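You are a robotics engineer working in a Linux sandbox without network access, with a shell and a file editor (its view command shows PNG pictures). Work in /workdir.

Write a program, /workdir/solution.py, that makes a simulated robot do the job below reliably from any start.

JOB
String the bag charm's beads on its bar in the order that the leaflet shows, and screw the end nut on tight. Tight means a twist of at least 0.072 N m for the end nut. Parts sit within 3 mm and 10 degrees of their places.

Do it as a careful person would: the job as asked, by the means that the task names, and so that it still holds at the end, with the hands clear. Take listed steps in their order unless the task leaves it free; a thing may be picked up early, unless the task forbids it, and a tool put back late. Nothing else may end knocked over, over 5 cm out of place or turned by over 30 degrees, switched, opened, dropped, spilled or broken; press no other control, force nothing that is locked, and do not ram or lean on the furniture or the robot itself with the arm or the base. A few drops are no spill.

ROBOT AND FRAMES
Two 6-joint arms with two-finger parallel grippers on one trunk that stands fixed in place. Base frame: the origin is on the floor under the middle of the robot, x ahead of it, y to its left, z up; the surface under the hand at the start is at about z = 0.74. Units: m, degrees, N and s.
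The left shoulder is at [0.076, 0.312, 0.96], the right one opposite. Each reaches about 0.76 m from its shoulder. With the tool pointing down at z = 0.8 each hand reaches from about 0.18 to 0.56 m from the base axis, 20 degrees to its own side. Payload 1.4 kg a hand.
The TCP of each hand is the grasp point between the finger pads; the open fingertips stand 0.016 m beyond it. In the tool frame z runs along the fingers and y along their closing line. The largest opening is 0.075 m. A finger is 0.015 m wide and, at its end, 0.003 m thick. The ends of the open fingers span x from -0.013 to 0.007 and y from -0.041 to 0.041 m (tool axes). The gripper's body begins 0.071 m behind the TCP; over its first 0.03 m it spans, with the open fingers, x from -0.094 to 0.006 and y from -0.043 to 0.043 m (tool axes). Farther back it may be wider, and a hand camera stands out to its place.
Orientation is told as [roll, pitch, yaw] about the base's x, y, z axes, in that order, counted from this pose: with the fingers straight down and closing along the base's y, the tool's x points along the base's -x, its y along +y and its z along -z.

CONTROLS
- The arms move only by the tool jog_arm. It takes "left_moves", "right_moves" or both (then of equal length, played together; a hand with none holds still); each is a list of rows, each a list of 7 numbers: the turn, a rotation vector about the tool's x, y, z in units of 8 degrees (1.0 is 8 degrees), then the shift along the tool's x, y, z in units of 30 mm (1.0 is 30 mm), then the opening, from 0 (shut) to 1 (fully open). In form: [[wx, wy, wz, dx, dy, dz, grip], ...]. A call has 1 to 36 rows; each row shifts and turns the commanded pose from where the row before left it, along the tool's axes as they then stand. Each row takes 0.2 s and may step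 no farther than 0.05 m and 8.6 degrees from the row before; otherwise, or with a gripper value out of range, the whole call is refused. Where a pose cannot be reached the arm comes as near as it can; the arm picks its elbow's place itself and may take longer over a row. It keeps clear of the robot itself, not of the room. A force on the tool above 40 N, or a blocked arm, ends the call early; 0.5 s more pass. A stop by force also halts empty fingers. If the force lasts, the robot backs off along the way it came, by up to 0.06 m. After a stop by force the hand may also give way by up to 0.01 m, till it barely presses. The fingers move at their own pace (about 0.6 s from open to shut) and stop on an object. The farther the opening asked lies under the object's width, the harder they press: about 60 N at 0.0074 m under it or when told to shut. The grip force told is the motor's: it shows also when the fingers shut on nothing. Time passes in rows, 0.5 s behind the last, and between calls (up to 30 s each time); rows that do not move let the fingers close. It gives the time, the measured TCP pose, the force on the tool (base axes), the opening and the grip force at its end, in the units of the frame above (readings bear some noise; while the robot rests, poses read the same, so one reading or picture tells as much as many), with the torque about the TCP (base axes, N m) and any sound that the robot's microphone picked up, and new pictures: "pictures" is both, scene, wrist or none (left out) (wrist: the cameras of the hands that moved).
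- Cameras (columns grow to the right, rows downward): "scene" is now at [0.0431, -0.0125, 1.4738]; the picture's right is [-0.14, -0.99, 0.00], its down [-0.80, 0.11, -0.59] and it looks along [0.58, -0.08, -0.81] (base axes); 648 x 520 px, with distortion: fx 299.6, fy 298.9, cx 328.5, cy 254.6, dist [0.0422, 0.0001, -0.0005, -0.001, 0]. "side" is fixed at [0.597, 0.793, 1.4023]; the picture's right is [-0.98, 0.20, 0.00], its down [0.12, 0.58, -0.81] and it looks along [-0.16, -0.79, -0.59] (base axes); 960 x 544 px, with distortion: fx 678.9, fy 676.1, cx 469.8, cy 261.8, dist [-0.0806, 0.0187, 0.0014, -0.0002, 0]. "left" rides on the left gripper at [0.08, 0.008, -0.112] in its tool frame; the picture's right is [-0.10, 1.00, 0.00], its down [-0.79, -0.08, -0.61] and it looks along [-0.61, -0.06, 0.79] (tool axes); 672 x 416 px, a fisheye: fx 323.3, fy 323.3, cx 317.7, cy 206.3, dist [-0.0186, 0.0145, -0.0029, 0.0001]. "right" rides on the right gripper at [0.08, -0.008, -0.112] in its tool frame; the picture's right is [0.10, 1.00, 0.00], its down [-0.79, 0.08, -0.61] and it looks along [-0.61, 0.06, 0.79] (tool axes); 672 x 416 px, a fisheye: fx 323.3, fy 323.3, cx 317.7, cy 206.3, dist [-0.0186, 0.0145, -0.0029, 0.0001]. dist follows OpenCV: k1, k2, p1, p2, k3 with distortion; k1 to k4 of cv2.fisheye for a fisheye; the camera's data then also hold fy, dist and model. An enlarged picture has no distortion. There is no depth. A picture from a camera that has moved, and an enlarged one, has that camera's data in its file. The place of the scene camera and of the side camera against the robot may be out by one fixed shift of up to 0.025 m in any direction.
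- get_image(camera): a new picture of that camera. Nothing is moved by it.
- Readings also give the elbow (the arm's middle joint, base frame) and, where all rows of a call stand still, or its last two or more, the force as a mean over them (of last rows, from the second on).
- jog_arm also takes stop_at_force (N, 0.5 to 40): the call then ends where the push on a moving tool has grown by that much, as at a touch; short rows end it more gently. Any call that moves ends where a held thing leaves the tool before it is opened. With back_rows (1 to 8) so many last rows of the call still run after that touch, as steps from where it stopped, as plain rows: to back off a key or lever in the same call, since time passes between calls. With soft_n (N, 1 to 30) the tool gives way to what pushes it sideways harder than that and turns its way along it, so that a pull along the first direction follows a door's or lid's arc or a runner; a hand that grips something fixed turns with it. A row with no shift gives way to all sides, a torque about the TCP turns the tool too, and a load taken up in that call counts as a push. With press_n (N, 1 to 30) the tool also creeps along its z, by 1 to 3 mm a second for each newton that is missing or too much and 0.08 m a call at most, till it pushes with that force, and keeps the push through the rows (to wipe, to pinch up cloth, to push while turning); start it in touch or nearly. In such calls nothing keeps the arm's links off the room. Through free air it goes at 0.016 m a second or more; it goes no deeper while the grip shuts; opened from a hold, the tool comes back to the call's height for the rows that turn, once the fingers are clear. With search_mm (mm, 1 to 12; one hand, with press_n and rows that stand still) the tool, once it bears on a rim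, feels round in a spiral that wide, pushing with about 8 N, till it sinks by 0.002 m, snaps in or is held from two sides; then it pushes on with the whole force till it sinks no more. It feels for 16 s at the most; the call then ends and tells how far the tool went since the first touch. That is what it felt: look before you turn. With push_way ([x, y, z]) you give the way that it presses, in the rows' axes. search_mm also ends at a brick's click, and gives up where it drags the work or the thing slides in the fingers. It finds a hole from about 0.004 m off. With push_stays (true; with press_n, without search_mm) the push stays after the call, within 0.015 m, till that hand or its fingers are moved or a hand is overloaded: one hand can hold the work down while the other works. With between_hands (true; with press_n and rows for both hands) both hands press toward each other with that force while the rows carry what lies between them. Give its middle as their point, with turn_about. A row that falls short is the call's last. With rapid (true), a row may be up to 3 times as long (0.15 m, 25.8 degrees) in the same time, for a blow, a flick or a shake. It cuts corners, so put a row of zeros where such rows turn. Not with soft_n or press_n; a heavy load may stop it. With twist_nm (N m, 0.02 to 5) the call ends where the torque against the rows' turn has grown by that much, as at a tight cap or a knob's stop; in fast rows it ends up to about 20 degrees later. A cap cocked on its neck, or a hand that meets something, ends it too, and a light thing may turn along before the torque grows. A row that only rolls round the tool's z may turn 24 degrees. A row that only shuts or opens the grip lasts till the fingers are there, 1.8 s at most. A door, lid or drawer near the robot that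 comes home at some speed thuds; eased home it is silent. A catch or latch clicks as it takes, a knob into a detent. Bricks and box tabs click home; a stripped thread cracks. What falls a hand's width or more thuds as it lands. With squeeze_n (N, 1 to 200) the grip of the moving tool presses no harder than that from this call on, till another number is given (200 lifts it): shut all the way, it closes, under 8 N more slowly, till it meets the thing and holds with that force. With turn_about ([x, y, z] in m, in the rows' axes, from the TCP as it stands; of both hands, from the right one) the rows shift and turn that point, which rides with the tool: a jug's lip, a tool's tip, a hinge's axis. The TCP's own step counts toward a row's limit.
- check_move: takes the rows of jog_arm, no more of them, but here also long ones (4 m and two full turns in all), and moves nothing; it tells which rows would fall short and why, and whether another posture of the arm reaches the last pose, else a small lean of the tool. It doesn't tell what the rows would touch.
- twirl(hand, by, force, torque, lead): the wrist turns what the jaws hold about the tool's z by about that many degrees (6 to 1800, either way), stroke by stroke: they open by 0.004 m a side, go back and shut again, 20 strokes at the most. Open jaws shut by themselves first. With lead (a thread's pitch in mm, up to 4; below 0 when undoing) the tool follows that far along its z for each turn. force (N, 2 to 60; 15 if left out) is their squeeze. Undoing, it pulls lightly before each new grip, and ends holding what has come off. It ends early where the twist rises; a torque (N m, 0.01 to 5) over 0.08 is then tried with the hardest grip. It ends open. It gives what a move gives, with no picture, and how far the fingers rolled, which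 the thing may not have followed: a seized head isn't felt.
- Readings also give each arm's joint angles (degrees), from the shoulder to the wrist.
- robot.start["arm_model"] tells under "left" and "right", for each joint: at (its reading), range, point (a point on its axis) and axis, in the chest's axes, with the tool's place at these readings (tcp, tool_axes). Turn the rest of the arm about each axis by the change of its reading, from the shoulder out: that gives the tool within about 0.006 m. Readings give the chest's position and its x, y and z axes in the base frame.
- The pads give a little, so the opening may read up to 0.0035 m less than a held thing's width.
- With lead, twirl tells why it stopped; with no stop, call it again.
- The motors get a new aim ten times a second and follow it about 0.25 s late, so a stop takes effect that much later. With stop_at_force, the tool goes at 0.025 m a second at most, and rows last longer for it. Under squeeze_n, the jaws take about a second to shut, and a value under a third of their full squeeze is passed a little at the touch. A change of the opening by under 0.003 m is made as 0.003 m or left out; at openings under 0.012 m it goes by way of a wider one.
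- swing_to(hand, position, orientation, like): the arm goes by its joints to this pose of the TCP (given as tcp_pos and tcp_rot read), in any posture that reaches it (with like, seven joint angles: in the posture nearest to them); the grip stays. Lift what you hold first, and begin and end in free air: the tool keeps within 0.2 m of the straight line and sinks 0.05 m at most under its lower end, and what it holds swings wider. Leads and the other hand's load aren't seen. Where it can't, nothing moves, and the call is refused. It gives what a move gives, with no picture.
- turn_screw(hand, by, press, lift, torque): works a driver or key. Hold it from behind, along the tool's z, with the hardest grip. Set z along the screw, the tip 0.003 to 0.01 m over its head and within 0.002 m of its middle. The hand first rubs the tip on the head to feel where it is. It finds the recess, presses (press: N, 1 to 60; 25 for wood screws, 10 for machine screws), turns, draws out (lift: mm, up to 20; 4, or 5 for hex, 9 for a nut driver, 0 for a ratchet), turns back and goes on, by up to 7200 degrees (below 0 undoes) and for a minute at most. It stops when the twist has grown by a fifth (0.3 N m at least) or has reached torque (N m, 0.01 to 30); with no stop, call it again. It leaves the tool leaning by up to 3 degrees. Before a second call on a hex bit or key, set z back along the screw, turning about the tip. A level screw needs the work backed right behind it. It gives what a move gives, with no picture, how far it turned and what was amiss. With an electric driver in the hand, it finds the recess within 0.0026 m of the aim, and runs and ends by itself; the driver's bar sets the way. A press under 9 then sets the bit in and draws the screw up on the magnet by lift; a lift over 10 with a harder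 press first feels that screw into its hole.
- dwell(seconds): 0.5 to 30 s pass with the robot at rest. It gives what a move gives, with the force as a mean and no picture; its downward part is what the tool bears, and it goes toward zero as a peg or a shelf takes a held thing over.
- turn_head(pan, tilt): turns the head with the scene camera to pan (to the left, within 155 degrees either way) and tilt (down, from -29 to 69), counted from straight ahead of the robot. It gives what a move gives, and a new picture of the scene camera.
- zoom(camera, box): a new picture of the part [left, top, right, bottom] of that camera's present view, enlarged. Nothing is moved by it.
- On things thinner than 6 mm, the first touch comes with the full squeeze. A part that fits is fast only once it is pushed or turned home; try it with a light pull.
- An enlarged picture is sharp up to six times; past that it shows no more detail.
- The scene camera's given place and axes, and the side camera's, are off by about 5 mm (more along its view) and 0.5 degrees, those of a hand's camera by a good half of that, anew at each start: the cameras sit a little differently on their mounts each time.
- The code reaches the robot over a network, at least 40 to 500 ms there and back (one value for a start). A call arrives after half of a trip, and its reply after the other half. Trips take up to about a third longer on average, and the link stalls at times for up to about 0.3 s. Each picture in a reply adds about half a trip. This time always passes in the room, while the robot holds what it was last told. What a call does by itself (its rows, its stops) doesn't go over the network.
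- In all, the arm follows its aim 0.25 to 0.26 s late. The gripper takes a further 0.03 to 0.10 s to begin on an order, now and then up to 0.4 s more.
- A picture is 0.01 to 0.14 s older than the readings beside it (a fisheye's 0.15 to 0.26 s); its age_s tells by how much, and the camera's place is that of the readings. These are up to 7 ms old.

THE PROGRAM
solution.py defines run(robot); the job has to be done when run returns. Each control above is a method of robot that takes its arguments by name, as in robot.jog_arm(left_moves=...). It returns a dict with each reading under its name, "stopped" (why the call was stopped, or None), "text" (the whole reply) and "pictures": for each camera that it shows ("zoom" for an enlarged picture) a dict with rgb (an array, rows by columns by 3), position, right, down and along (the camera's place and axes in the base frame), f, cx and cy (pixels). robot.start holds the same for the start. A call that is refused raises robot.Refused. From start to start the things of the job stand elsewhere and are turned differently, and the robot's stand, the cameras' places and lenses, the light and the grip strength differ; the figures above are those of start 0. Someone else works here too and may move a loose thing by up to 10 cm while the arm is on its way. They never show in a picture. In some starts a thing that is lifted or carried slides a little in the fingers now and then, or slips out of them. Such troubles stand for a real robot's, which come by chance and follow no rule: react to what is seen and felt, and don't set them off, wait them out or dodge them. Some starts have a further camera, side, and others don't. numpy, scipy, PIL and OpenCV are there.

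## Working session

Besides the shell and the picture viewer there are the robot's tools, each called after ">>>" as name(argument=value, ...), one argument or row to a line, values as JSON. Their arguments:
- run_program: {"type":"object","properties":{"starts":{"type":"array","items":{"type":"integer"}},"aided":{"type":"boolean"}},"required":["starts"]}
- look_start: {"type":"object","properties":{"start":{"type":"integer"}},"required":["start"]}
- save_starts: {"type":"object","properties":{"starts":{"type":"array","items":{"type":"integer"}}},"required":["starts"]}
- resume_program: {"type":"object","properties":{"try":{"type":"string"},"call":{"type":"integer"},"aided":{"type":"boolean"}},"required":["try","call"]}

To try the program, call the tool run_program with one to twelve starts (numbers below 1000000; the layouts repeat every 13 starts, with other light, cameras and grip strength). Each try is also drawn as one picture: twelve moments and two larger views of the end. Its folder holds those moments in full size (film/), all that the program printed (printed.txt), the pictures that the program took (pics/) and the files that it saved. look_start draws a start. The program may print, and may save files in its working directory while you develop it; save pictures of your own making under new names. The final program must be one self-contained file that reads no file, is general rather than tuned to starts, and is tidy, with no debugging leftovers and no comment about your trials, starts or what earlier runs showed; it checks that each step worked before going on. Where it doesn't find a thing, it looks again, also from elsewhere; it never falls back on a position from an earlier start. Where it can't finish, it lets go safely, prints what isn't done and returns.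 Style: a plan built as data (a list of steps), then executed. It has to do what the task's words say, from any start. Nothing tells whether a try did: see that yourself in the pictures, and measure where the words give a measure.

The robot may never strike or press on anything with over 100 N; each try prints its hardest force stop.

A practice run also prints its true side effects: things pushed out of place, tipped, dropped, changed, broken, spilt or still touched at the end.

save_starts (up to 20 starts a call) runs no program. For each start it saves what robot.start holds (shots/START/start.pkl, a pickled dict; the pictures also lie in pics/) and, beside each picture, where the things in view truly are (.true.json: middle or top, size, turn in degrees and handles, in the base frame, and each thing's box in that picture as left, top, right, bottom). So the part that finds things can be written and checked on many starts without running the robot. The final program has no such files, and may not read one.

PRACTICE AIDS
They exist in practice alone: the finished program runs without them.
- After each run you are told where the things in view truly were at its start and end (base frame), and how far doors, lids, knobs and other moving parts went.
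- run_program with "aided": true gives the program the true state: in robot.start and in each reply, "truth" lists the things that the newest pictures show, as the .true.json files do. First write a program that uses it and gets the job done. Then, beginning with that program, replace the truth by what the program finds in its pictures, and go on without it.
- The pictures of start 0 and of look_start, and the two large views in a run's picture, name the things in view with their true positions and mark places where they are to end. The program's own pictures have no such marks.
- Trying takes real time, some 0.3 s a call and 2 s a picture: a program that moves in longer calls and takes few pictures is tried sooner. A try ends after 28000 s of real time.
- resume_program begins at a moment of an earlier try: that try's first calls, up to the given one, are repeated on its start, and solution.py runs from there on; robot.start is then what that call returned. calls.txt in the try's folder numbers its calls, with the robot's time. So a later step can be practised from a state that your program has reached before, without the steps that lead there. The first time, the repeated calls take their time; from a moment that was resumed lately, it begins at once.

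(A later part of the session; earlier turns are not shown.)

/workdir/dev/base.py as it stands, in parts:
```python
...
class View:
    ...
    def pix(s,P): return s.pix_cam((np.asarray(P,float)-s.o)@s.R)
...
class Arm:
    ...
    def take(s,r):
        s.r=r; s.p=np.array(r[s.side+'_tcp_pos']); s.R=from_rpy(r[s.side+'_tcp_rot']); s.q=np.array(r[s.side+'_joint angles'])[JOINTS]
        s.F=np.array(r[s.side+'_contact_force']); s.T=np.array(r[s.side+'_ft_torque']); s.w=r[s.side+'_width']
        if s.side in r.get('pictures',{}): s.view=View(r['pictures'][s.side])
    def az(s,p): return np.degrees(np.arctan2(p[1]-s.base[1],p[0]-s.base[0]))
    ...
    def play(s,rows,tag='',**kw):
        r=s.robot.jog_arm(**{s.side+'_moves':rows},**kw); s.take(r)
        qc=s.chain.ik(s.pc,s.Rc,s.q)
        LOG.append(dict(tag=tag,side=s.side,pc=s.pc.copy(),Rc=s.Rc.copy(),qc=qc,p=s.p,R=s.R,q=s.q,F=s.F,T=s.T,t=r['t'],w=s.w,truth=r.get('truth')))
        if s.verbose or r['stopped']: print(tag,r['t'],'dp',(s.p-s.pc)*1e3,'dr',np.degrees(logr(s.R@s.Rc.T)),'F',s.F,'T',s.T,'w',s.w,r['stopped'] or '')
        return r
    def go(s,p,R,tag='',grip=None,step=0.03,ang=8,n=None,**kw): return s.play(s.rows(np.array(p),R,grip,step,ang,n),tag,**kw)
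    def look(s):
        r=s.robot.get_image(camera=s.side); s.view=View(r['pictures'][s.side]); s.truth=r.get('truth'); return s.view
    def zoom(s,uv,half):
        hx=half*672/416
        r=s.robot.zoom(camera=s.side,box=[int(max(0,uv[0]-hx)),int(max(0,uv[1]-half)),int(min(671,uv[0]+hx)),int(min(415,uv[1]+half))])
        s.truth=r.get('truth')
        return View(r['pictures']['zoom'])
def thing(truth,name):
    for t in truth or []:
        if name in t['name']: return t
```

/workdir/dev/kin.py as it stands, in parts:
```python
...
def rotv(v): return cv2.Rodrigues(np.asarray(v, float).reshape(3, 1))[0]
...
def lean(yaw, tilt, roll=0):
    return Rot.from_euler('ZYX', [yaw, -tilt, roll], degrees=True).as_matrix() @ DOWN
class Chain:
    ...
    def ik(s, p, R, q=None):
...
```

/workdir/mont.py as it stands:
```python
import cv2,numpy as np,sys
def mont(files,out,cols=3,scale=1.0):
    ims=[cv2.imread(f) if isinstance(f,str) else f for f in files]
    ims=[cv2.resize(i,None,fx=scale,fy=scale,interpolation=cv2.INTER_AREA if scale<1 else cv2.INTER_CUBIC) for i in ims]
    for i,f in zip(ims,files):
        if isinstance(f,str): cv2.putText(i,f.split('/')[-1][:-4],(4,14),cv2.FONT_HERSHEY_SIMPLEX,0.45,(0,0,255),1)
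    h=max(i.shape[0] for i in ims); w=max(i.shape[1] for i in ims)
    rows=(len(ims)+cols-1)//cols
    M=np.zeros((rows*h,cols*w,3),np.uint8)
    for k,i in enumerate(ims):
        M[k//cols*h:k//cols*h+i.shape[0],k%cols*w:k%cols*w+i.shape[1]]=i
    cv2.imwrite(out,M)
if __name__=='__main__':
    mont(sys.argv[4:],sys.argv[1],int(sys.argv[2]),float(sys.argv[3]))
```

View /tmp/m1.png

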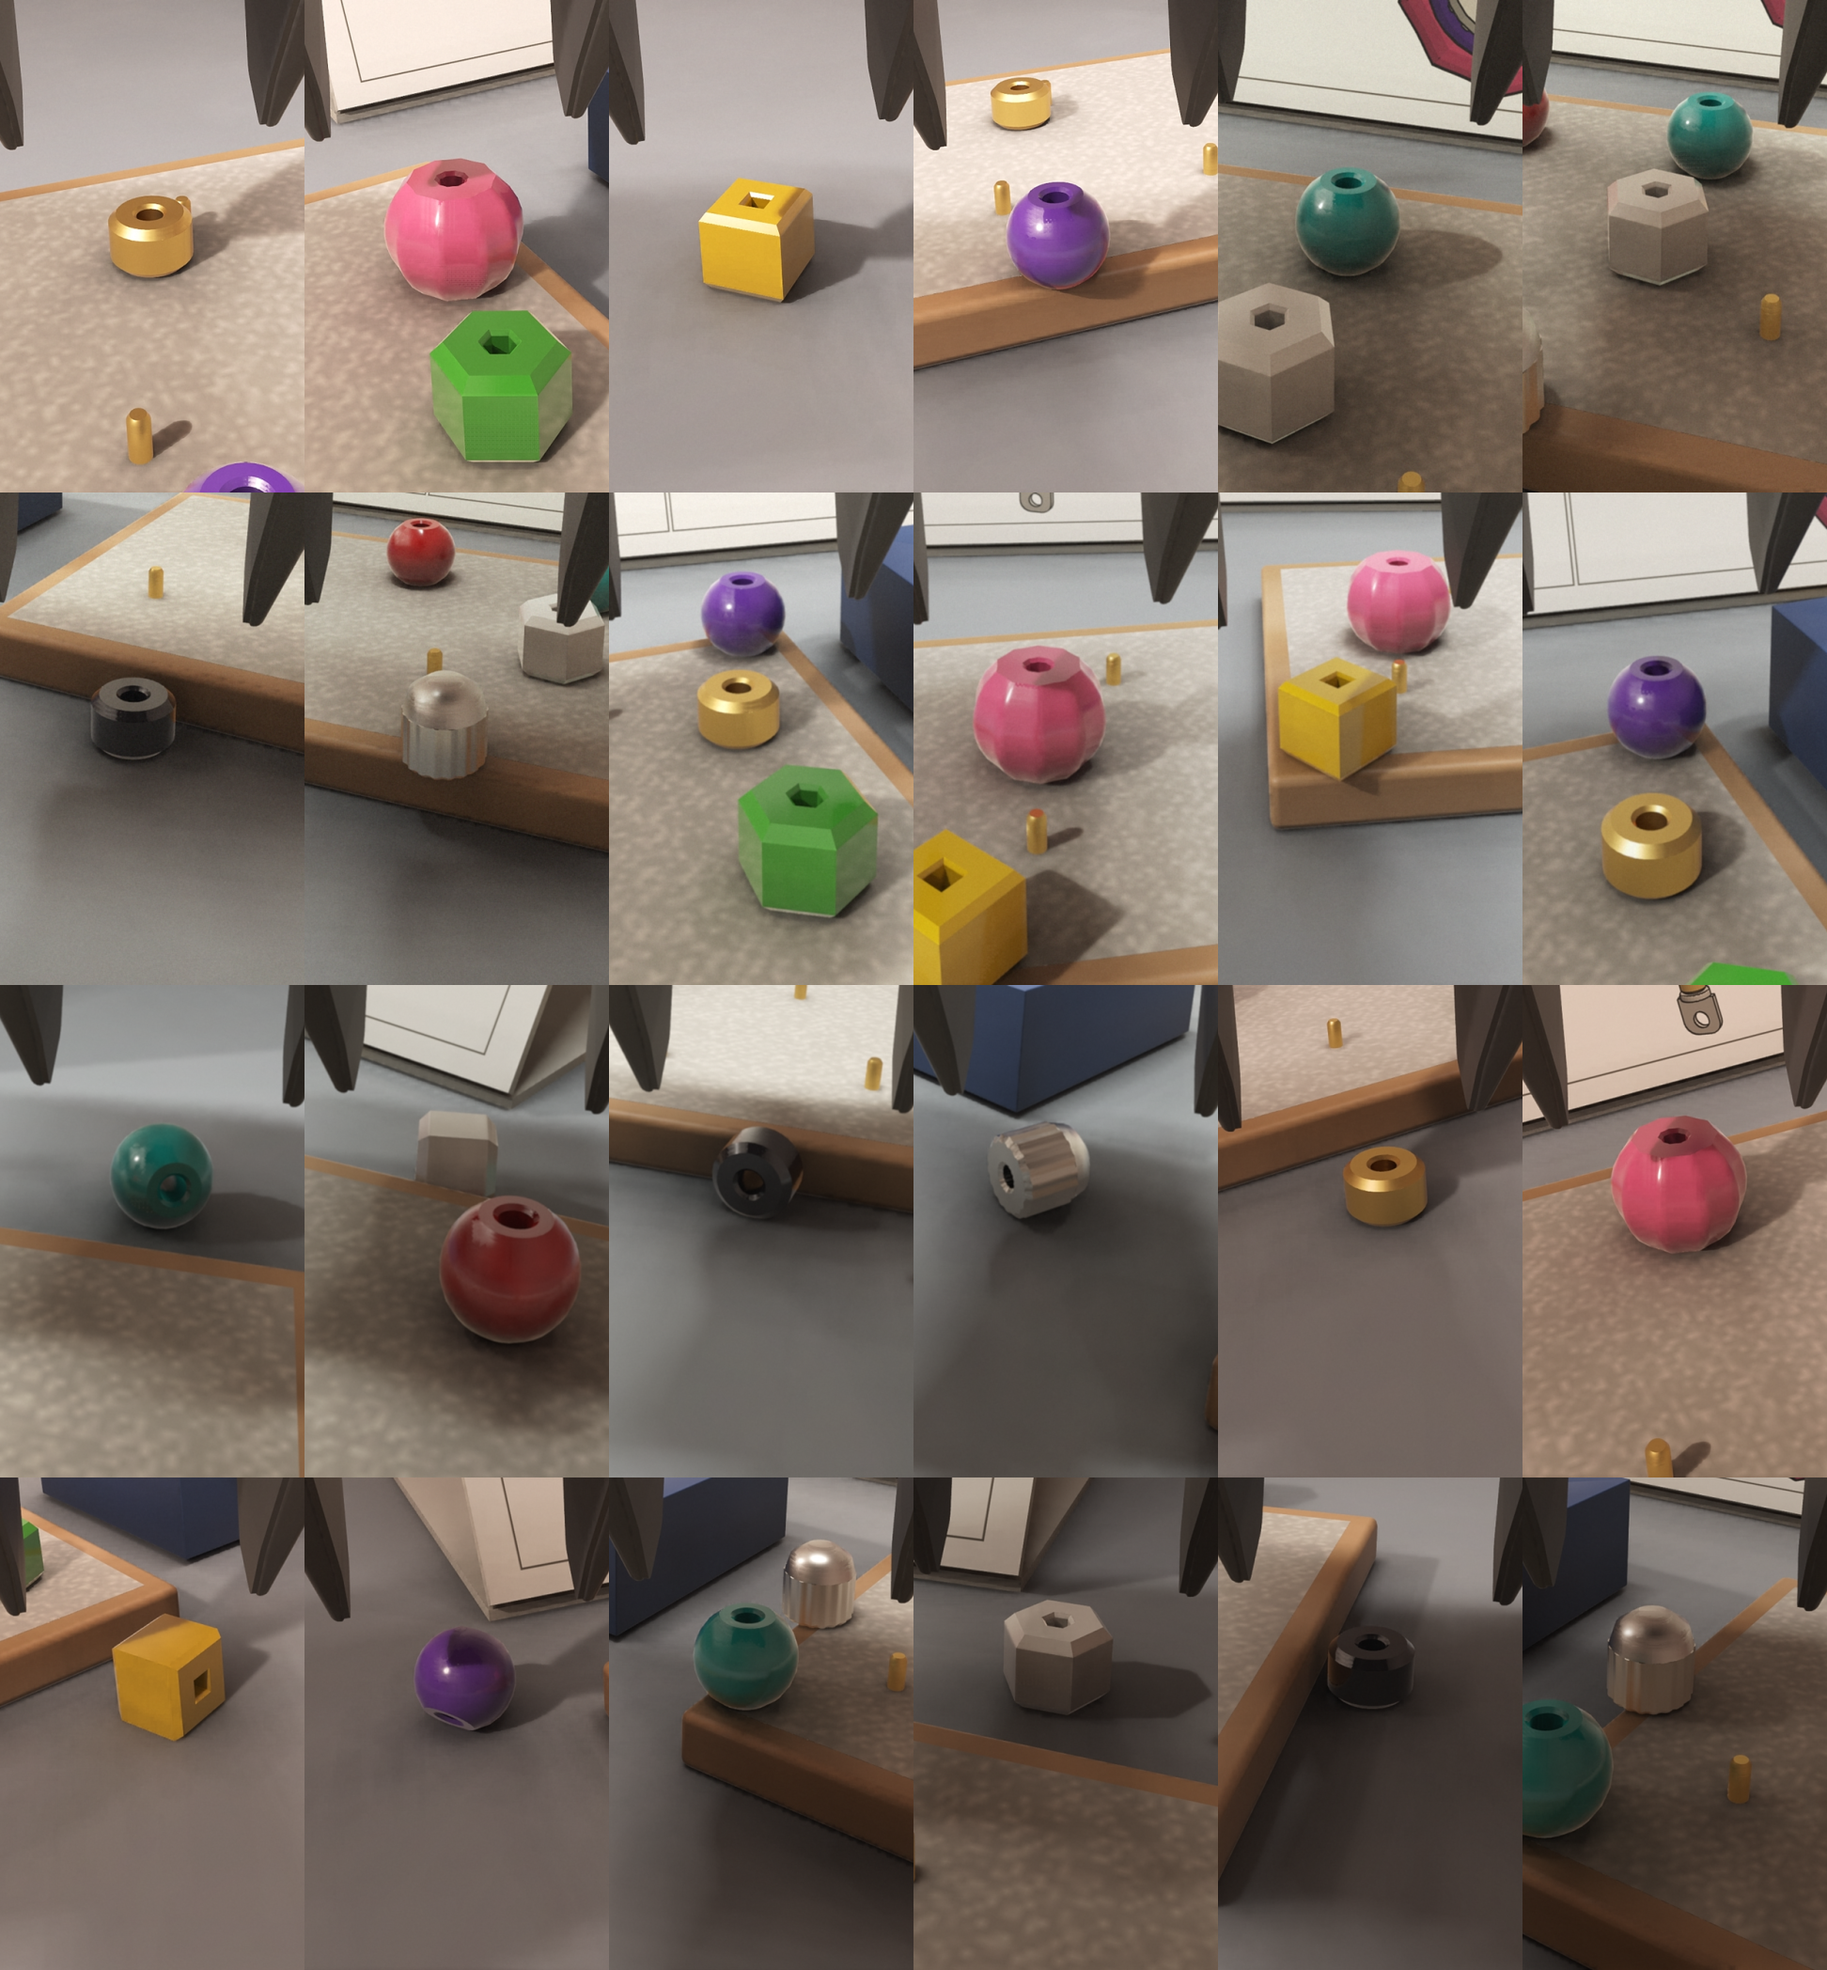

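```bash
cd /workdir; cat > dev/exp3.py <<'E'
def aim(cam_p,target,side,roll_hint):
    pass
def run(robot):
    L=Arm(robot,'left'); Rr=Arm(robot,'right'); L.verbose=Rr.verbose=True
    out=[]
    p=np.array([0.40,0.10,0.86])
    L.go(p,lean(0,0),grip=0.25)
    Rr.go(np.array([0.38,-0.08,0.87]),lean(75,45))
    for g,yaw in [(0.25,0),(1.0,0),(0.25,80),(1.0,80)]:
        L.go(p,lean(yaw,0),grip=g); robot.dwell(seconds=0.5)
        v=Rr.look()
        z=Rr.zoom(v.pix(p+[0,0,0.05]),110); z2=Rr.zoom(v.pix(p+[0,0,0.005]),40)
        out.append(dict(view=v.__dict__,zoom=z.__dict__,zoom2=z2.__dict__,p=L.p,R=L.R))
    pickle.dump(out,open('log.pkl','wb'))
E
cat dev/kin.py dev/base.py dev/exp3.py > solution.py
```

```text
(no output)
```

>>> run_program(
  starts=[0],
)

```text
start 0: the program ran to its end; ended at 21 s after 22 calls; force stops 0; side effects: none; picture: runs/006_start0/film.png
truly, at the start (base frame, m): gold spacer bead middle [0.56, 0.209, 0.757], turned -131.0 degrees; teal round bead middle [0.568, -0.191, 0.76], turned 21.0 degrees; white hexagon bead middle [0.528, -0.19, 0.759], turned -69.0 degrees; pink melon bead middle [0.551, 0.113, 0.762], turned 86.0 degrees; yellow cube bead middle [0.581, 0.294, 0.748], turned 105.0 degrees; purple round bead middle [0.484, 0.22, 0.76], turned 172.0 degrees; black spacer bead middle [0.471, -0.129, 0.745], turned -89.0 degrees; end nut middle [0.482, -0.178, 0.76], turned -145.0 degrees
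truly, at the end (base frame, m): gold spacer bead middle [0.56, 0.209, 0.757], turned -131.0 degrees; teal round bead middle [0.568, -0.191, 0.76], turned 21.0 degrees; white hexagon bead middle [0.528, -0.19, 0.759], turned -69.0 degrees; pink melon bead middle [0.551, 0.113, 0.762], turned 86.0 degrees; yellow cube bead middle [0.581, 0.294, 0.748], turned 105.0 degrees; purple round bead middle [0.484, 0.22, 0.76], turned 172.0 degrees; black spacer bead middle [0.471, -0.129, 0.745], turned -89.0 degrees; end nut middle [0.482, -0.178, 0.76], turned -145.0 degrees; green hexagon bead middle [0.512, 0.125, 0.759], turned -90.0 degrees; charm bar middle [0.55, 0.005, 0.819], turned -90.0 degrees; bead board middle [0.54, 0.175, 0.749], turned -90.0 degrees; beading block middle [0.55, 0.005, 0.756], turned -90.0 degrees; bead board middle [0.54, -0.165, 0.749], turned -90.0 degrees; red round bead middle [0.568, -0.14, 0.76], turned -90.0 degrees; bag charm leaflet middle [0.746, -0.113, 0.873], turned -92.0 degrees
 3.6 dp [-0.5  0.1  0.9] dr [-0.3  0.1  0. ] F [-5.8  2.4 -1.3] T [ 0.02 -0.05  0.  ] w 0.0185 
 7.2 dp [-2.5 -1.2 -1. ] dr [-0.21  0.35 -0.42] F [ 1.3  0.1 -1.1] T [ 0.03  0.1  -0.01] w 0.075 
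 8.0 dp [-0.2 -0.2  1. ] dr [-0.3  0.  -0.1] F [-0.6  0.5 -0.4] T [-0.01 -0.04  0.01] w 0.0185 
 11.1 dp [-1.1  0.5  0.4] dr [ 0.   0.2 -0.1] F [-2.   1.3  0.2] T [ 0.03 -0.03  0.  ] w 0.0745 
 15.8 dp [-0.1  0.  -1.9] dr [ 0.33  0.14 -0.3 ] F [ 6.2 -1.9 -0.6] T [-0.02  0.05 -0.05] w 0.0189 
 18.9 dp [-1.   0.  -1.7] dr [ 0.15  0.28 -0.2 ] F [-1.1  0.1 -0.4] T [-0.02  0.01 -0.01] w 0.0745
```

```bash
cd /workdir; cat > /tmp/d.py <<'E'
import sys,glob,pickle,cv2; sys.path.insert(0,'/workdir')
from mont import mont
exec(open('/workdir/dev/kin.py').read());exec(open('/workdir/dev/base.py').read())
ims=[]
d=sorted(glob.glob('/workdir/runs/*'))[-1]
for i,o in enumerate(pickle.load(open(d+'/log.pkl','rb'))):
    if i in (1,): continue
    for k in ['view','zoom','zoom2']:
        v=View.__new__(View); v.__dict__=o[k]; im=v.rgb[:,:,::-1].copy()
        st=0.01 if k=='zoom2' else 0.02
        for x in np.arange(-0.1,0.101,st):
            for z in np.arange(-0.16,0.021,st):
                P=o['p']+o['R']@([x,-0.012,z] if i<2 else [0,x,z]); u=v.pix(P)
                if k!='view': cv2.circle(im,(int(u[0]),int(u[1])),2,(0,0,255) if abs(x)+abs(z)<1e-6 else (0,255,0),-1)
        ims.append(im[::-1,::-1].copy())
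mont(ims,'/tmp/m1.png',3,0.95)
E
python3 /tmp/d.py
```

```text
(no output)
```

View /tmp/m1.png

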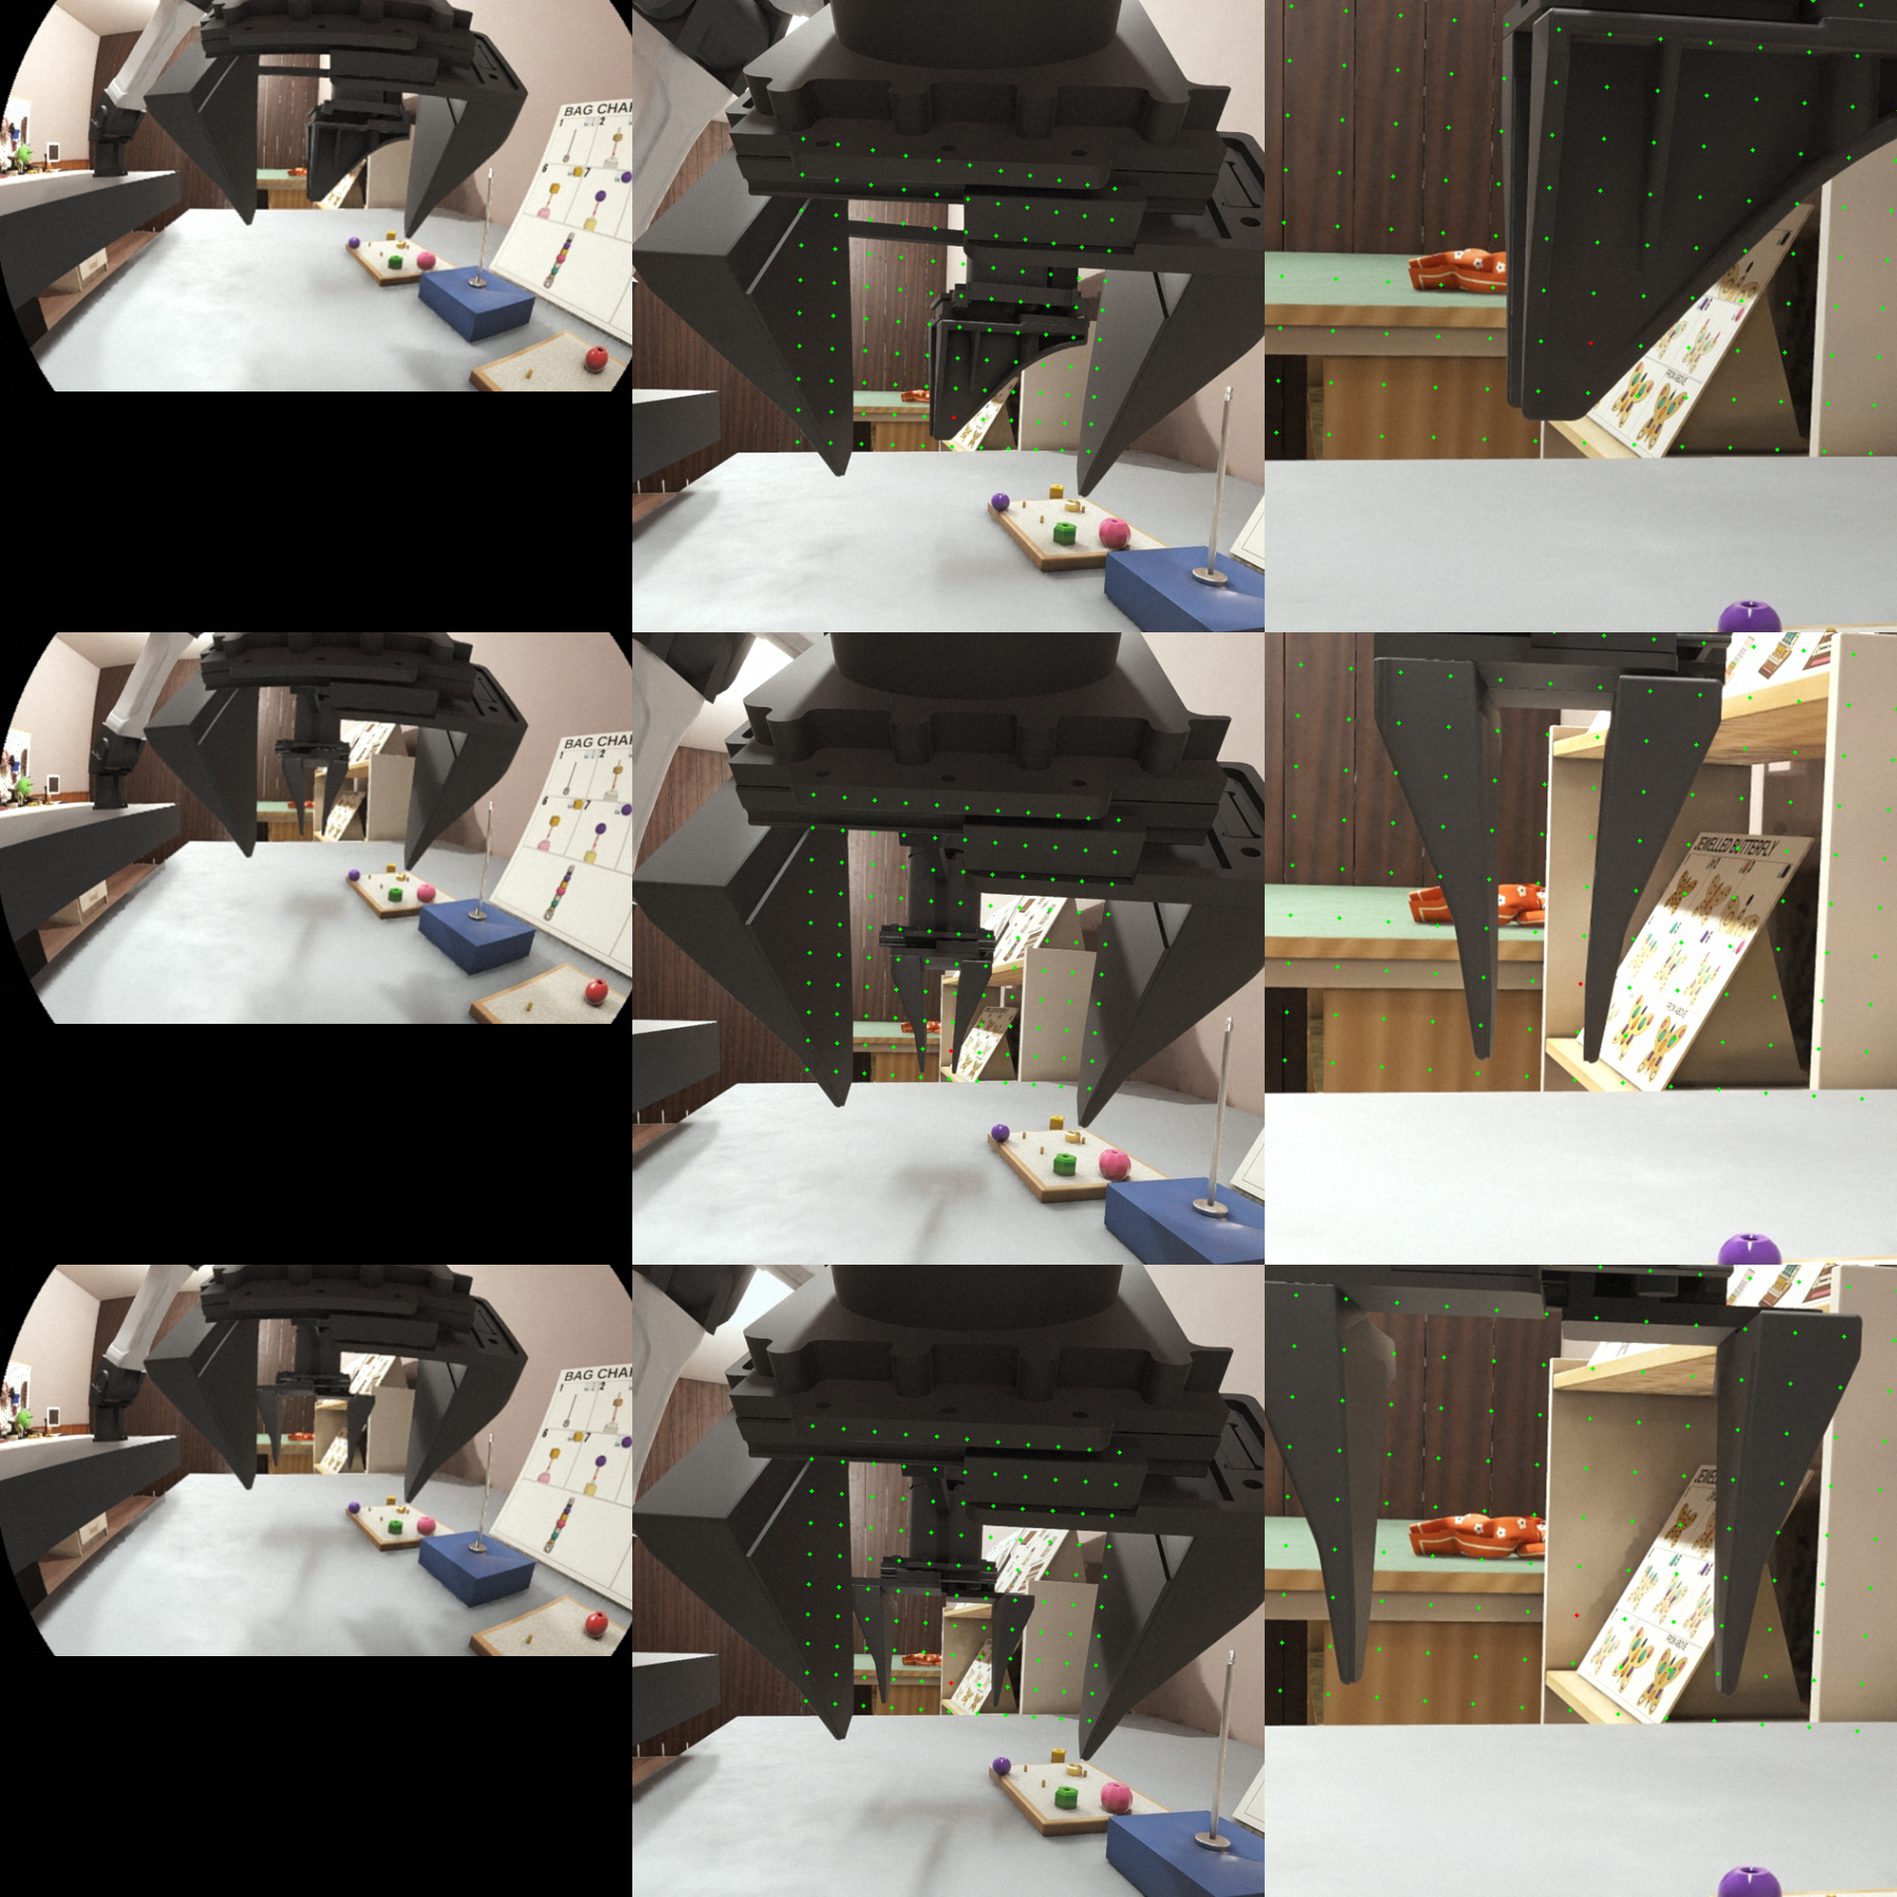

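```bash
cd /workdir; cat > dev/exp4.py <<'E'
def run(robot):
    L=Arm(robot,'left')
    out=[]
    tip=np.array([0.55,0.005,0.889])
    R=lean(L.az(tip),45); p=tip-R@[0.002,0,0.008]+[0,0,0.02]
    L.go(p+[-0.03,0.02,0.03],R,grip=0.3); L.go(p,R)
    uv=L.look().pix(tip)
    t=R[:,1]; r=np.cross(t,[0,0,1])
    seq=[(0,0,0)]*2+[(0,k,0) for k in [1,2,3,4,5,4,3,2,1,0,-1,-2,-3,-2,-1,0]]+[(0,0,k) for k in [-1,-2,-3,-4,-5,-6,-4,-2,0,2,4,6,4,2,0]]+[(k,0,0) for k in [1,2,3,4,5,3,1,-1,-3,-1,0]]
    for s in seq:
        L.go(p+(s[0]*r+s[1]*t+[0,0,s[2]])*1e-3,R)
        p1=L.p
        L.take(robot.dwell(seconds=0.5))
        z=L.zoom(uv,35)
        out.append(dict(s=s,zoom=z.__dict__,p=L.p,p1=p1,R=L.R,pc=L.pc,q=L.q,qc=L.chain.ik(L.pc,L.Rc,L.q)))
    L.go(p+[-0.1,0.05,0.03],R,grip=0)
    q=np.array([0.40,0.12,0.775]); R=lean(L.az(q),30)
    L.go(q,R); L.verbose=True
    for z in np.arange(0.764,0.738,-0.003):
        L.go([q[0],q[1],z],R,tag=f'{z:.3f}')
    L.go(q,R)
    L.go([q[0],q[1],0.74],R,'stop',stop_at_force=4); print(L.p)
    L.play([[0,0,0,0,0,0,0]]);print(L.p)
    L.pc=L.p.copy(); L.go(L.pc+[0,0,0.03],R); print(L.p)
    pickle.dump(out,open('log.pkl','wb'))
E
cat dev/kin.py dev/base.py dev/exp4.py > solution.py
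```

```text
(no output)
```

>>> run_program(
  starts=[0],
)

```text
start 0: the program ran to its end; ended at 119 s after 150 calls; force stops 0; side effects: none; picture: runs/007_start0/film.png
truly, at the start (base frame, m): gold spacer bead middle [0.56, 0.209, 0.757], turned -131.0 degrees; teal round bead middle [0.568, -0.191, 0.76], turned 21.0 degrees; white hexagon bead middle [0.528, -0.19, 0.759], turned -69.0 degrees; pink melon bead middle [0.551, 0.113, 0.762], turned 86.0 degrees; yellow cube bead middle [0.581, 0.294, 0.748], turned 105.0 degrees; purple round bead middle [0.484, 0.22, 0.76], turned 172.0 degrees; black spacer bead middle [0.471, -0.129, 0.745], turned -89.0 degrees; end nut middle [0.482, -0.178, 0.76], turned -145.0 degrees
truly, at the end (base frame, m): gold spacer bead middle [0.56, 0.209, 0.757], turned -131.0 degrees; teal round bead middle [0.568, -0.191, 0.76], turned 21.0 degrees; white hexagon bead middle [0.528, -0.19, 0.759], turned -69.0 degrees; pink melon bead middle [0.551, 0.113, 0.762], turned 86.0 degrees; yellow cube bead middle [0.581, 0.294, 0.748], turned 105.0 degrees; purple round bead middle [0.484, 0.22, 0.76], turned 172.0 degrees; black spacer bead middle [0.471, -0.129, 0.745], turned -89.0 degrees; end nut middle [0.482, -0.178, 0.76], turned -145.0 degrees; green hexagon bead middle [0.512, 0.125, 0.759], turned -90.0 degrees; bead board middle [0.54, 0.175, 0.749], turned -90.0 degrees; charm bar middle [0.55, 0.005, 0.819], turned -90.0 degrees; beading block middle [0.55, 0.005, 0.756], turned -90.0 degrees; red round bead middle [0.568, -0.14, 0.76], turned -90.0 degrees; bead board middle [0.54, -0.165, 0.749], turned -90.0 degrees; bag charm leaflet middle [0.746, -0.113, 0.873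], turned -92.0 degrees
0.764 107.3 dp [-0.8  1.3  1.4] dr [ 0.11 -0.17  0.1 ] F [-1.4 -0.6  1.3] T [0.02 0.05 0.  ] w 0.0 
0.761 108.2 dp [-0.9  0.3  1.8] dr [ 0.11 -0.17  0.  ] F [-0.7  1.2  0.9] T [-0.01  0.01  0.02] w 0.0 
0.758 109.0 dp [-0.7  0.9  0.5] dr [ 0.15 -0.08  0.  ] F [-0.8 -0.3  1. ] T [0.01 0.   0.05] w 0.0 
0.755 109.9 dp [0.  0.4 2.1] dr [ 0.06 -0.26  0.  ] F [ 0.3 -0.6  0.7] T [0.02 0.03 0.03] w 0.0 
0.752 110.7 dp [0.  0.3 4.7] dr [ 0.06 -0.26  0.  ] F [-1.7  0.6  3.9] T [0.01 0.02 0.03] w 0.0 
0.749 111.6 dp [0.  0.4 7.4] dr [ 0.06 -0.26  0.  ] F [-4.1  0.6  6.8] T [-0.01  0.04  0.02] w 0.0 
0.746 112.4 dp [-0.2  0.1 10.2] dr [ 0.06 -0.26  0.  ] F [-4.9  1.9 11.1] T [ 0.06  0.09 -0.05] w 0.0 
0.743 113.3 dp [ 0.1  0.6 13. ] dr [ 0.06 -0.26  0.1 ] F [-5.9  2.8 13.4] T [ 0.04  0.11 -0.02] w 0.0 
0.740 114.2 dp [ 0.1  0.5 15.6] dr [ 0.06 -0.26  0.1 ] F [-7.7  2.9 17.4] T [0.01 0.08 0.02] w 0.0 
 115.2 dp [-2.7  1.1 -3.7] dr [ 0.34  0.27 -0.1 ] F [ 2.3 -1.6 -3.1] T [-0.04 -0.06  0.01] w 0.0 
stop 116.9 dp [-0.3 -0.4 18.9] dr [ 0.2   0.01 -0.1 ] F [0.  0.2 0.2] T [ 0.02 -0.02 -0.02] w 0.0 stopped in row 2 (left hand): the force on the tool changed by as much as was asked; the commanded pose now lies on the row's line, as far along as the tool got
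[0.4  0.12 0.76]
 117.8 dp [-0.2 -0.1 18.8] dr [0.2  0.01 0.  ] F [ 0.3 -0.4  0.4] T [-0.02 -0.03 -0.01] w 0.0 
[0.4  0.12 0.76]
 118.8 dp [-1.5  1.1 -0.8] dr [0.25 0.1  0.  ] F [-0.1  0.8 -0.5] T [-0.02 -0.02 -0.01] w 0.0 
[0.4  0.12 0.79]
```

```bash
cd /workdir; cat > /tmp/d.py <<'E'
import sys,glob,pickle,cv2; sys.path.insert(0,'/workdir')
from mont import mont
exec(open('/workdir/dev/kin.py').read());exec(open('/workdir/dev/base.py').read())
d=sorted(glob.glob('/workdir/runs/*'))[-1]
O=pickle.load(open(d+'/log.pkl','rb'))
ims=[]
for i in [0,6,23]:
    o=O[i]
    v=View.__new__(View); v.__dict__=o['zoom']; im=v.rgb[:,:,::-1].copy()
    u=v.pix([0.55,0.005,0.889]);cv2.circle(im,(int(u[0]),int(u[1])),2,(0,0,255),-1); print(u,v.K[0,0])
    ims.append(im)
mont(ims,'/tmp/m1.png',3,0.9)
E
python3 /tmp/d.py
```

```text
[355.25 340.56] 1834.3
[308.38 338.31] 1834.3
[382.17 367.4 ] 1834.3
```

View /tmp/m1.png

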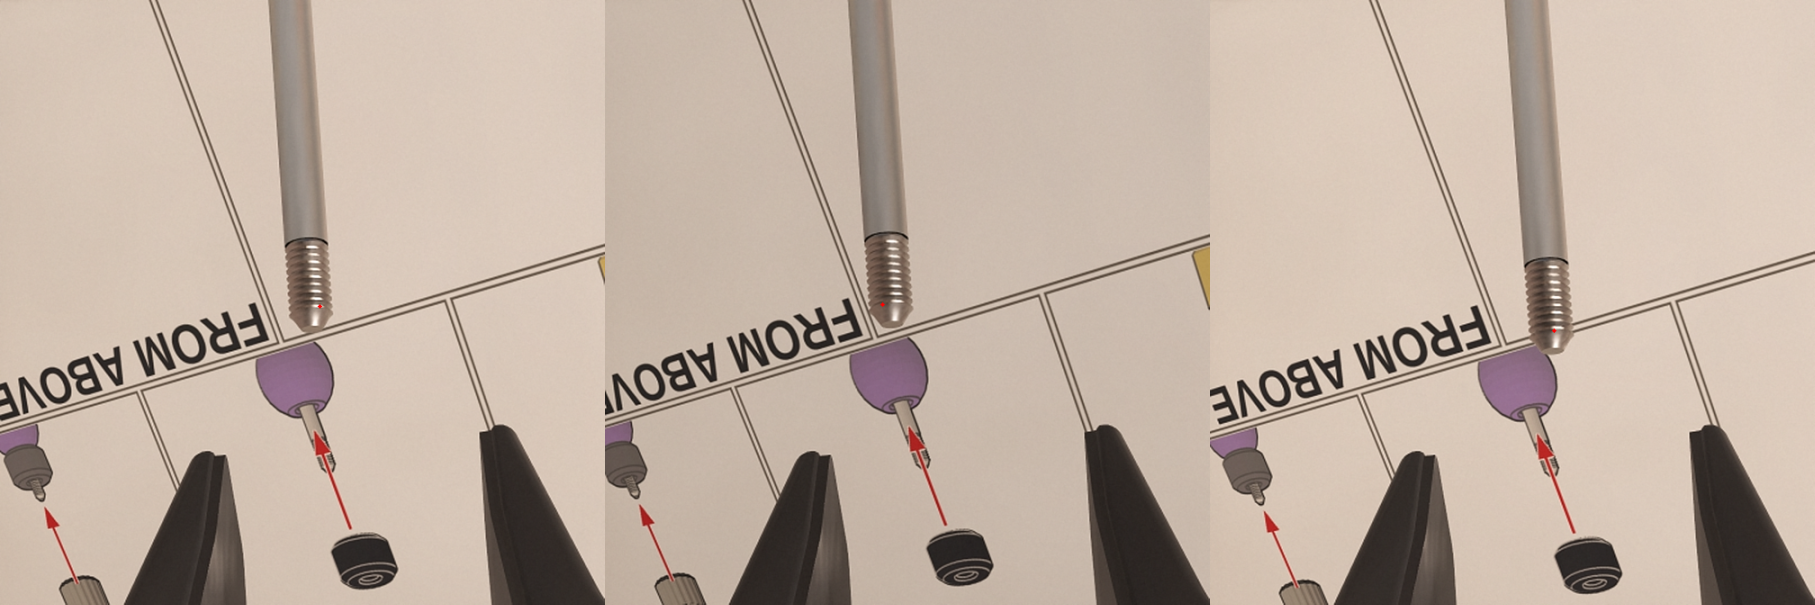

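```bash
cd /workdir; cat > /tmp/d.py <<'E'
import sys,glob,pickle,cv2; sys.path.insert(0,'/workdir')
exec(open('/workdir/dev/kin.py').read());exec(open('/workdir/dev/base.py').read())
d='/workdir/runs/007_start0'
O=pickle.load(open(d+'/log.pkl','rb'))
g=lambda o:cv2.cvtColor(o['zoom']['rgb'],cv2.COLOR_RGB2GRAY)
T=g(O[0])[255:345,315:370]
tip=np.array([0.55,0.005,0.889])
for o in O:
    v=View.__new__(View); v.__dict__=o['zoom']
    m=cv2.matchTemplate(g(o),T,cv2.TM_CCOEFF_NORMED); _,s,_,l=cv2.minMaxLoc(m)
    u=v.pix(tip); k=np.linalg.norm(tip-v.o)/v.K[0,0]*1e3
    if o is O[0]: l0=np.array(l); u0=u; q0=o['q']
    print(o['s'],'true %5.1f %5.1f'%tuple(-(np.array(l)-l0)*k*[1,-1]),'read %5.1f %5.1f'%tuple(-(u-u0)*k*[1,-1]),'dq',np.round(o['q']-q0,1), np.round(o['qc']-o['q'],1)[:1],'%.1f'%(np.linalg.norm(o['p']-o['p1'])*1e3))
E
python3 /tmp/d.py
```

```text
(0, 0, 0) true   0.0  -0.0 read  -0.0   0.0 dq [0. 0. 0. 0. 0. 0.] [0.3] 0.1
(0, 0, 0) true   0.0  -0.1 read   0.0  -0.0 dq [0. 0. 0. 0. 0. 0.] [0.3] 0.0
(0, 1, 0) true   0.1  -0.3 read   0.5  -0.2 dq [-0.1  0.  -0.1  0.   0.   0. ] [0.2] 0.1
(0, 2, 0) true   0.1  -0.4 read   0.7  -0.1 dq [-0.1  0.  -0.1  0.   0.   0. ] [0.1] 0.0
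(0, 3, 0) true   0.5   0.1 read   1.5   0.6 dq [-0.1  0.3 -0.3 -0.1  0.  -0.1] [-0.] 0.2
(0, 4, 0) true   1.2  -0.0 read   2.7   0.2 dq [-0.2  0.3 -0.3 -0.1  0.  -0.2] [-0.] 0.1
(0, 5, 0) true   2.3  -0.5 read   3.8  -0.2 dq [-0.4  0.3 -0.4 -0.1 -0.1 -0.3] [0.1] 0.1
(0, 4, 0) true   2.4  -1.5 read   3.2  -1.4 dq [-0.3  0.3 -0.5 -0.1 -0.1 -0.3] [0.1] 0.3
(0, 3, 0) true   2.4  -1.5 read   2.1  -1.4 dq [-0.2  0.3 -0.5 -0.1 -0.1 -0.3] [0.1] 0.5
(0, 2, 0) true   2.4  -1.5 read   1.7  -1.4 dq [-0.1  0.3 -0.5 -0.1  0.  -0.3] [0.1] 0.1
(0, 1, 0) true   1.6  -1.5 read   0.6  -1.5 dq [ 0.   0.3 -0.5 -0.1  0.  -0.2] [0.1] 0.1
(0, 0, 0) true   0.2  -1.6 read  -0.7  -1.4 dq [ 0.2  0.3 -0.5 -0.1  0.1 -0.1] [0.1] 0.1
(0, -1, 0) true   0.2  -1.5 read  -0.8  -1.4 dq [ 0.2  0.3 -0.5 -0.1  0.1 -0.1] [0.2] 0.0
(0, -2, 0) true  -1.4  -1.6 read  -2.4  -1.5 dq [ 0.3  0.3 -0.5 -0.1  0.3  0. ] [0.2] 0.0
(0, -3, 0) true  -2.9  -1.8 read  -3.7  -1.6 dq [ 0.5  0.3 -0.5 -0.1  0.4  0.1] [0.1] 1.1
(0, -2, 0) true  -2.9  -1.7 read  -3.3  -1.5 dq [ 0.5  0.3 -0.5 -0.1  0.4  0.1] [-0.] 0.1
(0, -1, 0) true  -3.0  -1.6 read  -2.9  -1.3 dq [ 0.4  0.3 -0.5 -0.1  0.4  0.1] [-0.] 0.3
(0, 0, 0) true  -2.9  -1.5 read  -2.1  -1.3 dq [ 0.3  0.3 -0.5 -0.1  0.4  0.1] [-0.] 0.1
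(0, 0, -1) true  -2.8  -1.5 read  -2.1  -1.2 dq [ 0.3  0.3 -0.5 -0.1  0.4  0.1] [-0.] 0.0
(0, 0, -2) true  -2.6  -1.3 read  -1.5  -0.7 dq [ 0.3  0.4 -0.4 -0.3  0.4  0.1] [-0.] 0.2
(0, 0, -3) true  -2.8   0.7 read  -1.9   1.1 dq [ 0.3  0.4 -0.1 -0.7  0.4  0.1] [-0.] 0.8
(0, 0, -4) true  -2.8   0.7 read  -2.1   1.1 dq [ 0.3  0.4  0.  -0.7  0.4  0.1] [-0.] 0.0
(0, 0, -5) true  -2.7   1.5 read  -1.8   1.8 dq [ 0.3  0.4  0.2 -1.   0.4  0.1] [-0.] 0.1
(0, 0, -6) true  -2.7   1.9 read  -2.2   2.2 dq [ 0.3  0.5  0.2 -1.2  0.4  0.1] [-0.] 0.4
(0, 0, -4) true  -2.7   1.9 read  -2.2   2.2 dq [ 0.3  0.5  0.2 -1.2  0.4  0.1] [-0.] 0.7
(0, 0, -2) true  -2.7   1.5 read  -2.4   2.0 dq [ 0.3  0.5  0.1 -0.9  0.4  0.1] [-0.] 0.0
(0, 0, 0) true  -2.6   0.5 read  -2.3   0.8 dq [ 0.3  0.5 -0.3 -0.5  0.4  0.1] [-0.] 0.0
(0, 0, 2) true  -2.5  -0.6 read  -2.0  -0.2 dq [ 0.3  0.5 -0.6  0.   0.4  0.1] [-0.] 1.3
(0, 0, 4) true  -2.4  -2.4 read  -1.8  -2.2 dq [ 0.3  0.5 -1.   0.4  0.4  0.1] [-0.] 0.4
(0, 0, 6) true  -2.3  -2.9 read  -1.7  -3.0 dq [ 0.3  0.5 -1.3  0.8  0.4  0.1] [-0.] 0.1
(0, 0, 4) true  -2.3  -3.0 read  -1.3  -3.1 dq [ 0.3  0.5 -1.2  0.7  0.4  0.1] [-0.] 0.7
(0, 0, 2) true  -2.0  -2.2 read  -0.9  -2.0 dq [ 0.2  0.5 -1.   0.4  0.3  0.1] [0.1] 0.1
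(0, 0, 0) true  -2.0  -0.4 read  -1.0  -0.1 dq [ 0.2  0.5 -0.6  0.   0.3  0.1] [0.1] 0.2
(1, 0, 0) true  -2.0  -0.4 read  -0.9  -0.1 dq [ 0.2  0.5 -0.6  0.   0.3  0.1] [0.1] 0.0
(2, 0, 0) true  -1.8  -1.5 read  -0.8  -1.4 dq [ 0.2  0.7 -0.9  0.   0.3  0.1] [0.1] 0.4
(3, 0, 0) true  -1.4  -2.9 read  -1.1  -2.7 dq [ 0.2  1.1 -1.7  0.2  0.3  0.1] [0.1] 0.0
(4, 0, 0) true  -1.3  -2.9 read  -0.8  -2.5 dq [ 0.2  1.3 -2.   0.3  0.3  0.1] [0.1] 0.1
(5, 0, 0) true  -1.2  -3.1 read  -1.1  -2.9 dq [ 0.3  1.6 -2.4  0.4  0.4  0.1] [-0.] 0.1
(3, 0, 0) true  -1.6  -0.1 read  -1.3   0.0 dq [ 0.3  1.5 -2.   0.4  0.4  0.1] [-0.] 0.1
(1, 0, 0) true  -2.1   3.4 read  -1.3   3.6 dq [ 0.2  1.2 -1.2  0.2  0.3  0.1] [0.1] 1.1
(-1, 0, 0) true  -2.3   4.0 read  -1.6   4.0 dq [ 0.2  0.8 -0.5  0.   0.3  0.1] [0.1] 0.6
(-3, 0, 0) true  -2.5   4.3 read  -1.6   4.3 dq [ 0.2  0.2  0.4 -0.3  0.3  0.1] [0.1] 0.4
(-1, 0, 0) true  -2.3   3.0 read  -1.8   3.2 dq [ 0.3  0.2  0.2 -0.2  0.3  0.1] [-0.] 0.1
(0, 0, 0) true  -2.0   0.6 read  -1.6   0.7 dq [ 0.3  0.2 -0.1 -0.2  0.3  0.1] [-0.] 0.1
```

```bash
cd /workdir; cat > dev/aided.py <<'E'
CORNER=np.array([0.005,0,0.016])
def settle(a,p,R,n=4,tol=0.0007,**kw):
    for i in range(n):
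        e=p-a.p
        if np.linalg.norm(e)<tol: break
        a.go(a.pc+e*0.9,R,**kw)
def tr(a,name):
    a.look(); return thing(a.truth,name)
def show(a,name,tag=''):
    t=tr(a,name); b=thing(a.truth,'charm bar'); k=thing(a.truth,'block')
    print(tag,t and (t['centre'],t['yaw'],t['tilt']),'bar',b and (b['centre'],b['yaw'],b['tilt']),'F',a.F,'dp',(a.p-a.pc)*1e3,'w',a.w, a.r.get('sound') or '')
    return t
def pick(a,name,t,tilt,sq=30,clear=0.002,yaw=None):
    c=np.array(t['centre']); R=lean(a.az(c) if yaw is None else yaw,tilt)
    foot=np.array([c[0],c[1],t['foot_top_z'][0]+clear]); p=foot-R@CORNER
    a.go(p+[0,0,0.1],R,grip=(t['size'][0]+0.014)/0.075)
    a.go(p+[0,0,0.025],R); a.go(p+[0,0,0.003],R,step=0.01); settle(a,p,R)
    a.zoom(a.look().pix(c),35)
    a.go(a.pc,R,grip=0,squeeze_n=sq); print('grip',a.w,a.r[a.side+'_finger_force'])
    show(a,name,'shut')
    a.go(a.pc+[0,0,0.03],R,step=0.01); t=show(a,name,'up')
    a.zoom(a.view.pix(t['centre']),35)
    return R
def servo(a,name,goal,R,n=8):
    for i in range(n):
        t=tr(a,name); e=goal-np.array(t['centre'])
        if np.abs(e[:2]).max()<0.0005 and abs(e[2])<0.002: break
        a.go(a.pc+e*0.8,R)
    show(a,name,'servo')
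def watch(b,P,half=30):
    b.zoom(b.look().pix(P),half)
def stroke_rows(a,c,deg,n,dz=0):
    rows=[]; p0=a.pc.copy(); R0=a.Rc.copy()
    for i in range(1,n+1):
        Q=rotv([0,0,np.radians(deg)*i/n]); rows+=a.rows(c+Q@(p0-c)+[0,0,dz*i/n],Q@R0,n=1)
    return rows
E
cat > dev/exp5.py <<'E'
def run(robot):
    L=Arm(robot,'left'); a=Arm(robot,'right')
    T=robot.start['truth']; tip=np.array([0.55,0.005,0.889])
    L.go([0.47,0.16,0.93],lean(-65,45))
    R=pick(a,'nut',thing(T,'nut'),45)
    t=tr(a,'nut'); G=a.R.T@(np.array(t['centre'])-a.p); print('G',G*1e3)
    R=lean(65,45)
    a.go(a.pc*[1,1,0]+[0,0,0.94],a.Rc)
    a.go(tip+[0,0,0.03]-R@G,R)
    servo(a,'nut',tip+[0,0,0.013],R)
    watch(a,tip); watch(L,tip)
    for i in range(7):
        a.go(a.pc-[0,0,0.002],R); show(a,'nut','down'); 
    watch(a,tip); watch(L,tip)
    print(a.r['text'])
    for i in range(3):
        c=a.pc+a.Rc@G
        a.play(stroke_rows(a,c,-20,4)); show(a,'nut','turn'); print(a.T)
    watch(a,tip); watch(L,tip)
    a.go(a.pc,a.Rc,grip=0.35); show(a,'nut','open')
    watch(a,tip); watch(L,tip)
E
cat dev/kin.py dev/base.py dev/aided.py dev/exp5.py > solution.py
```

```text
(no output)
```

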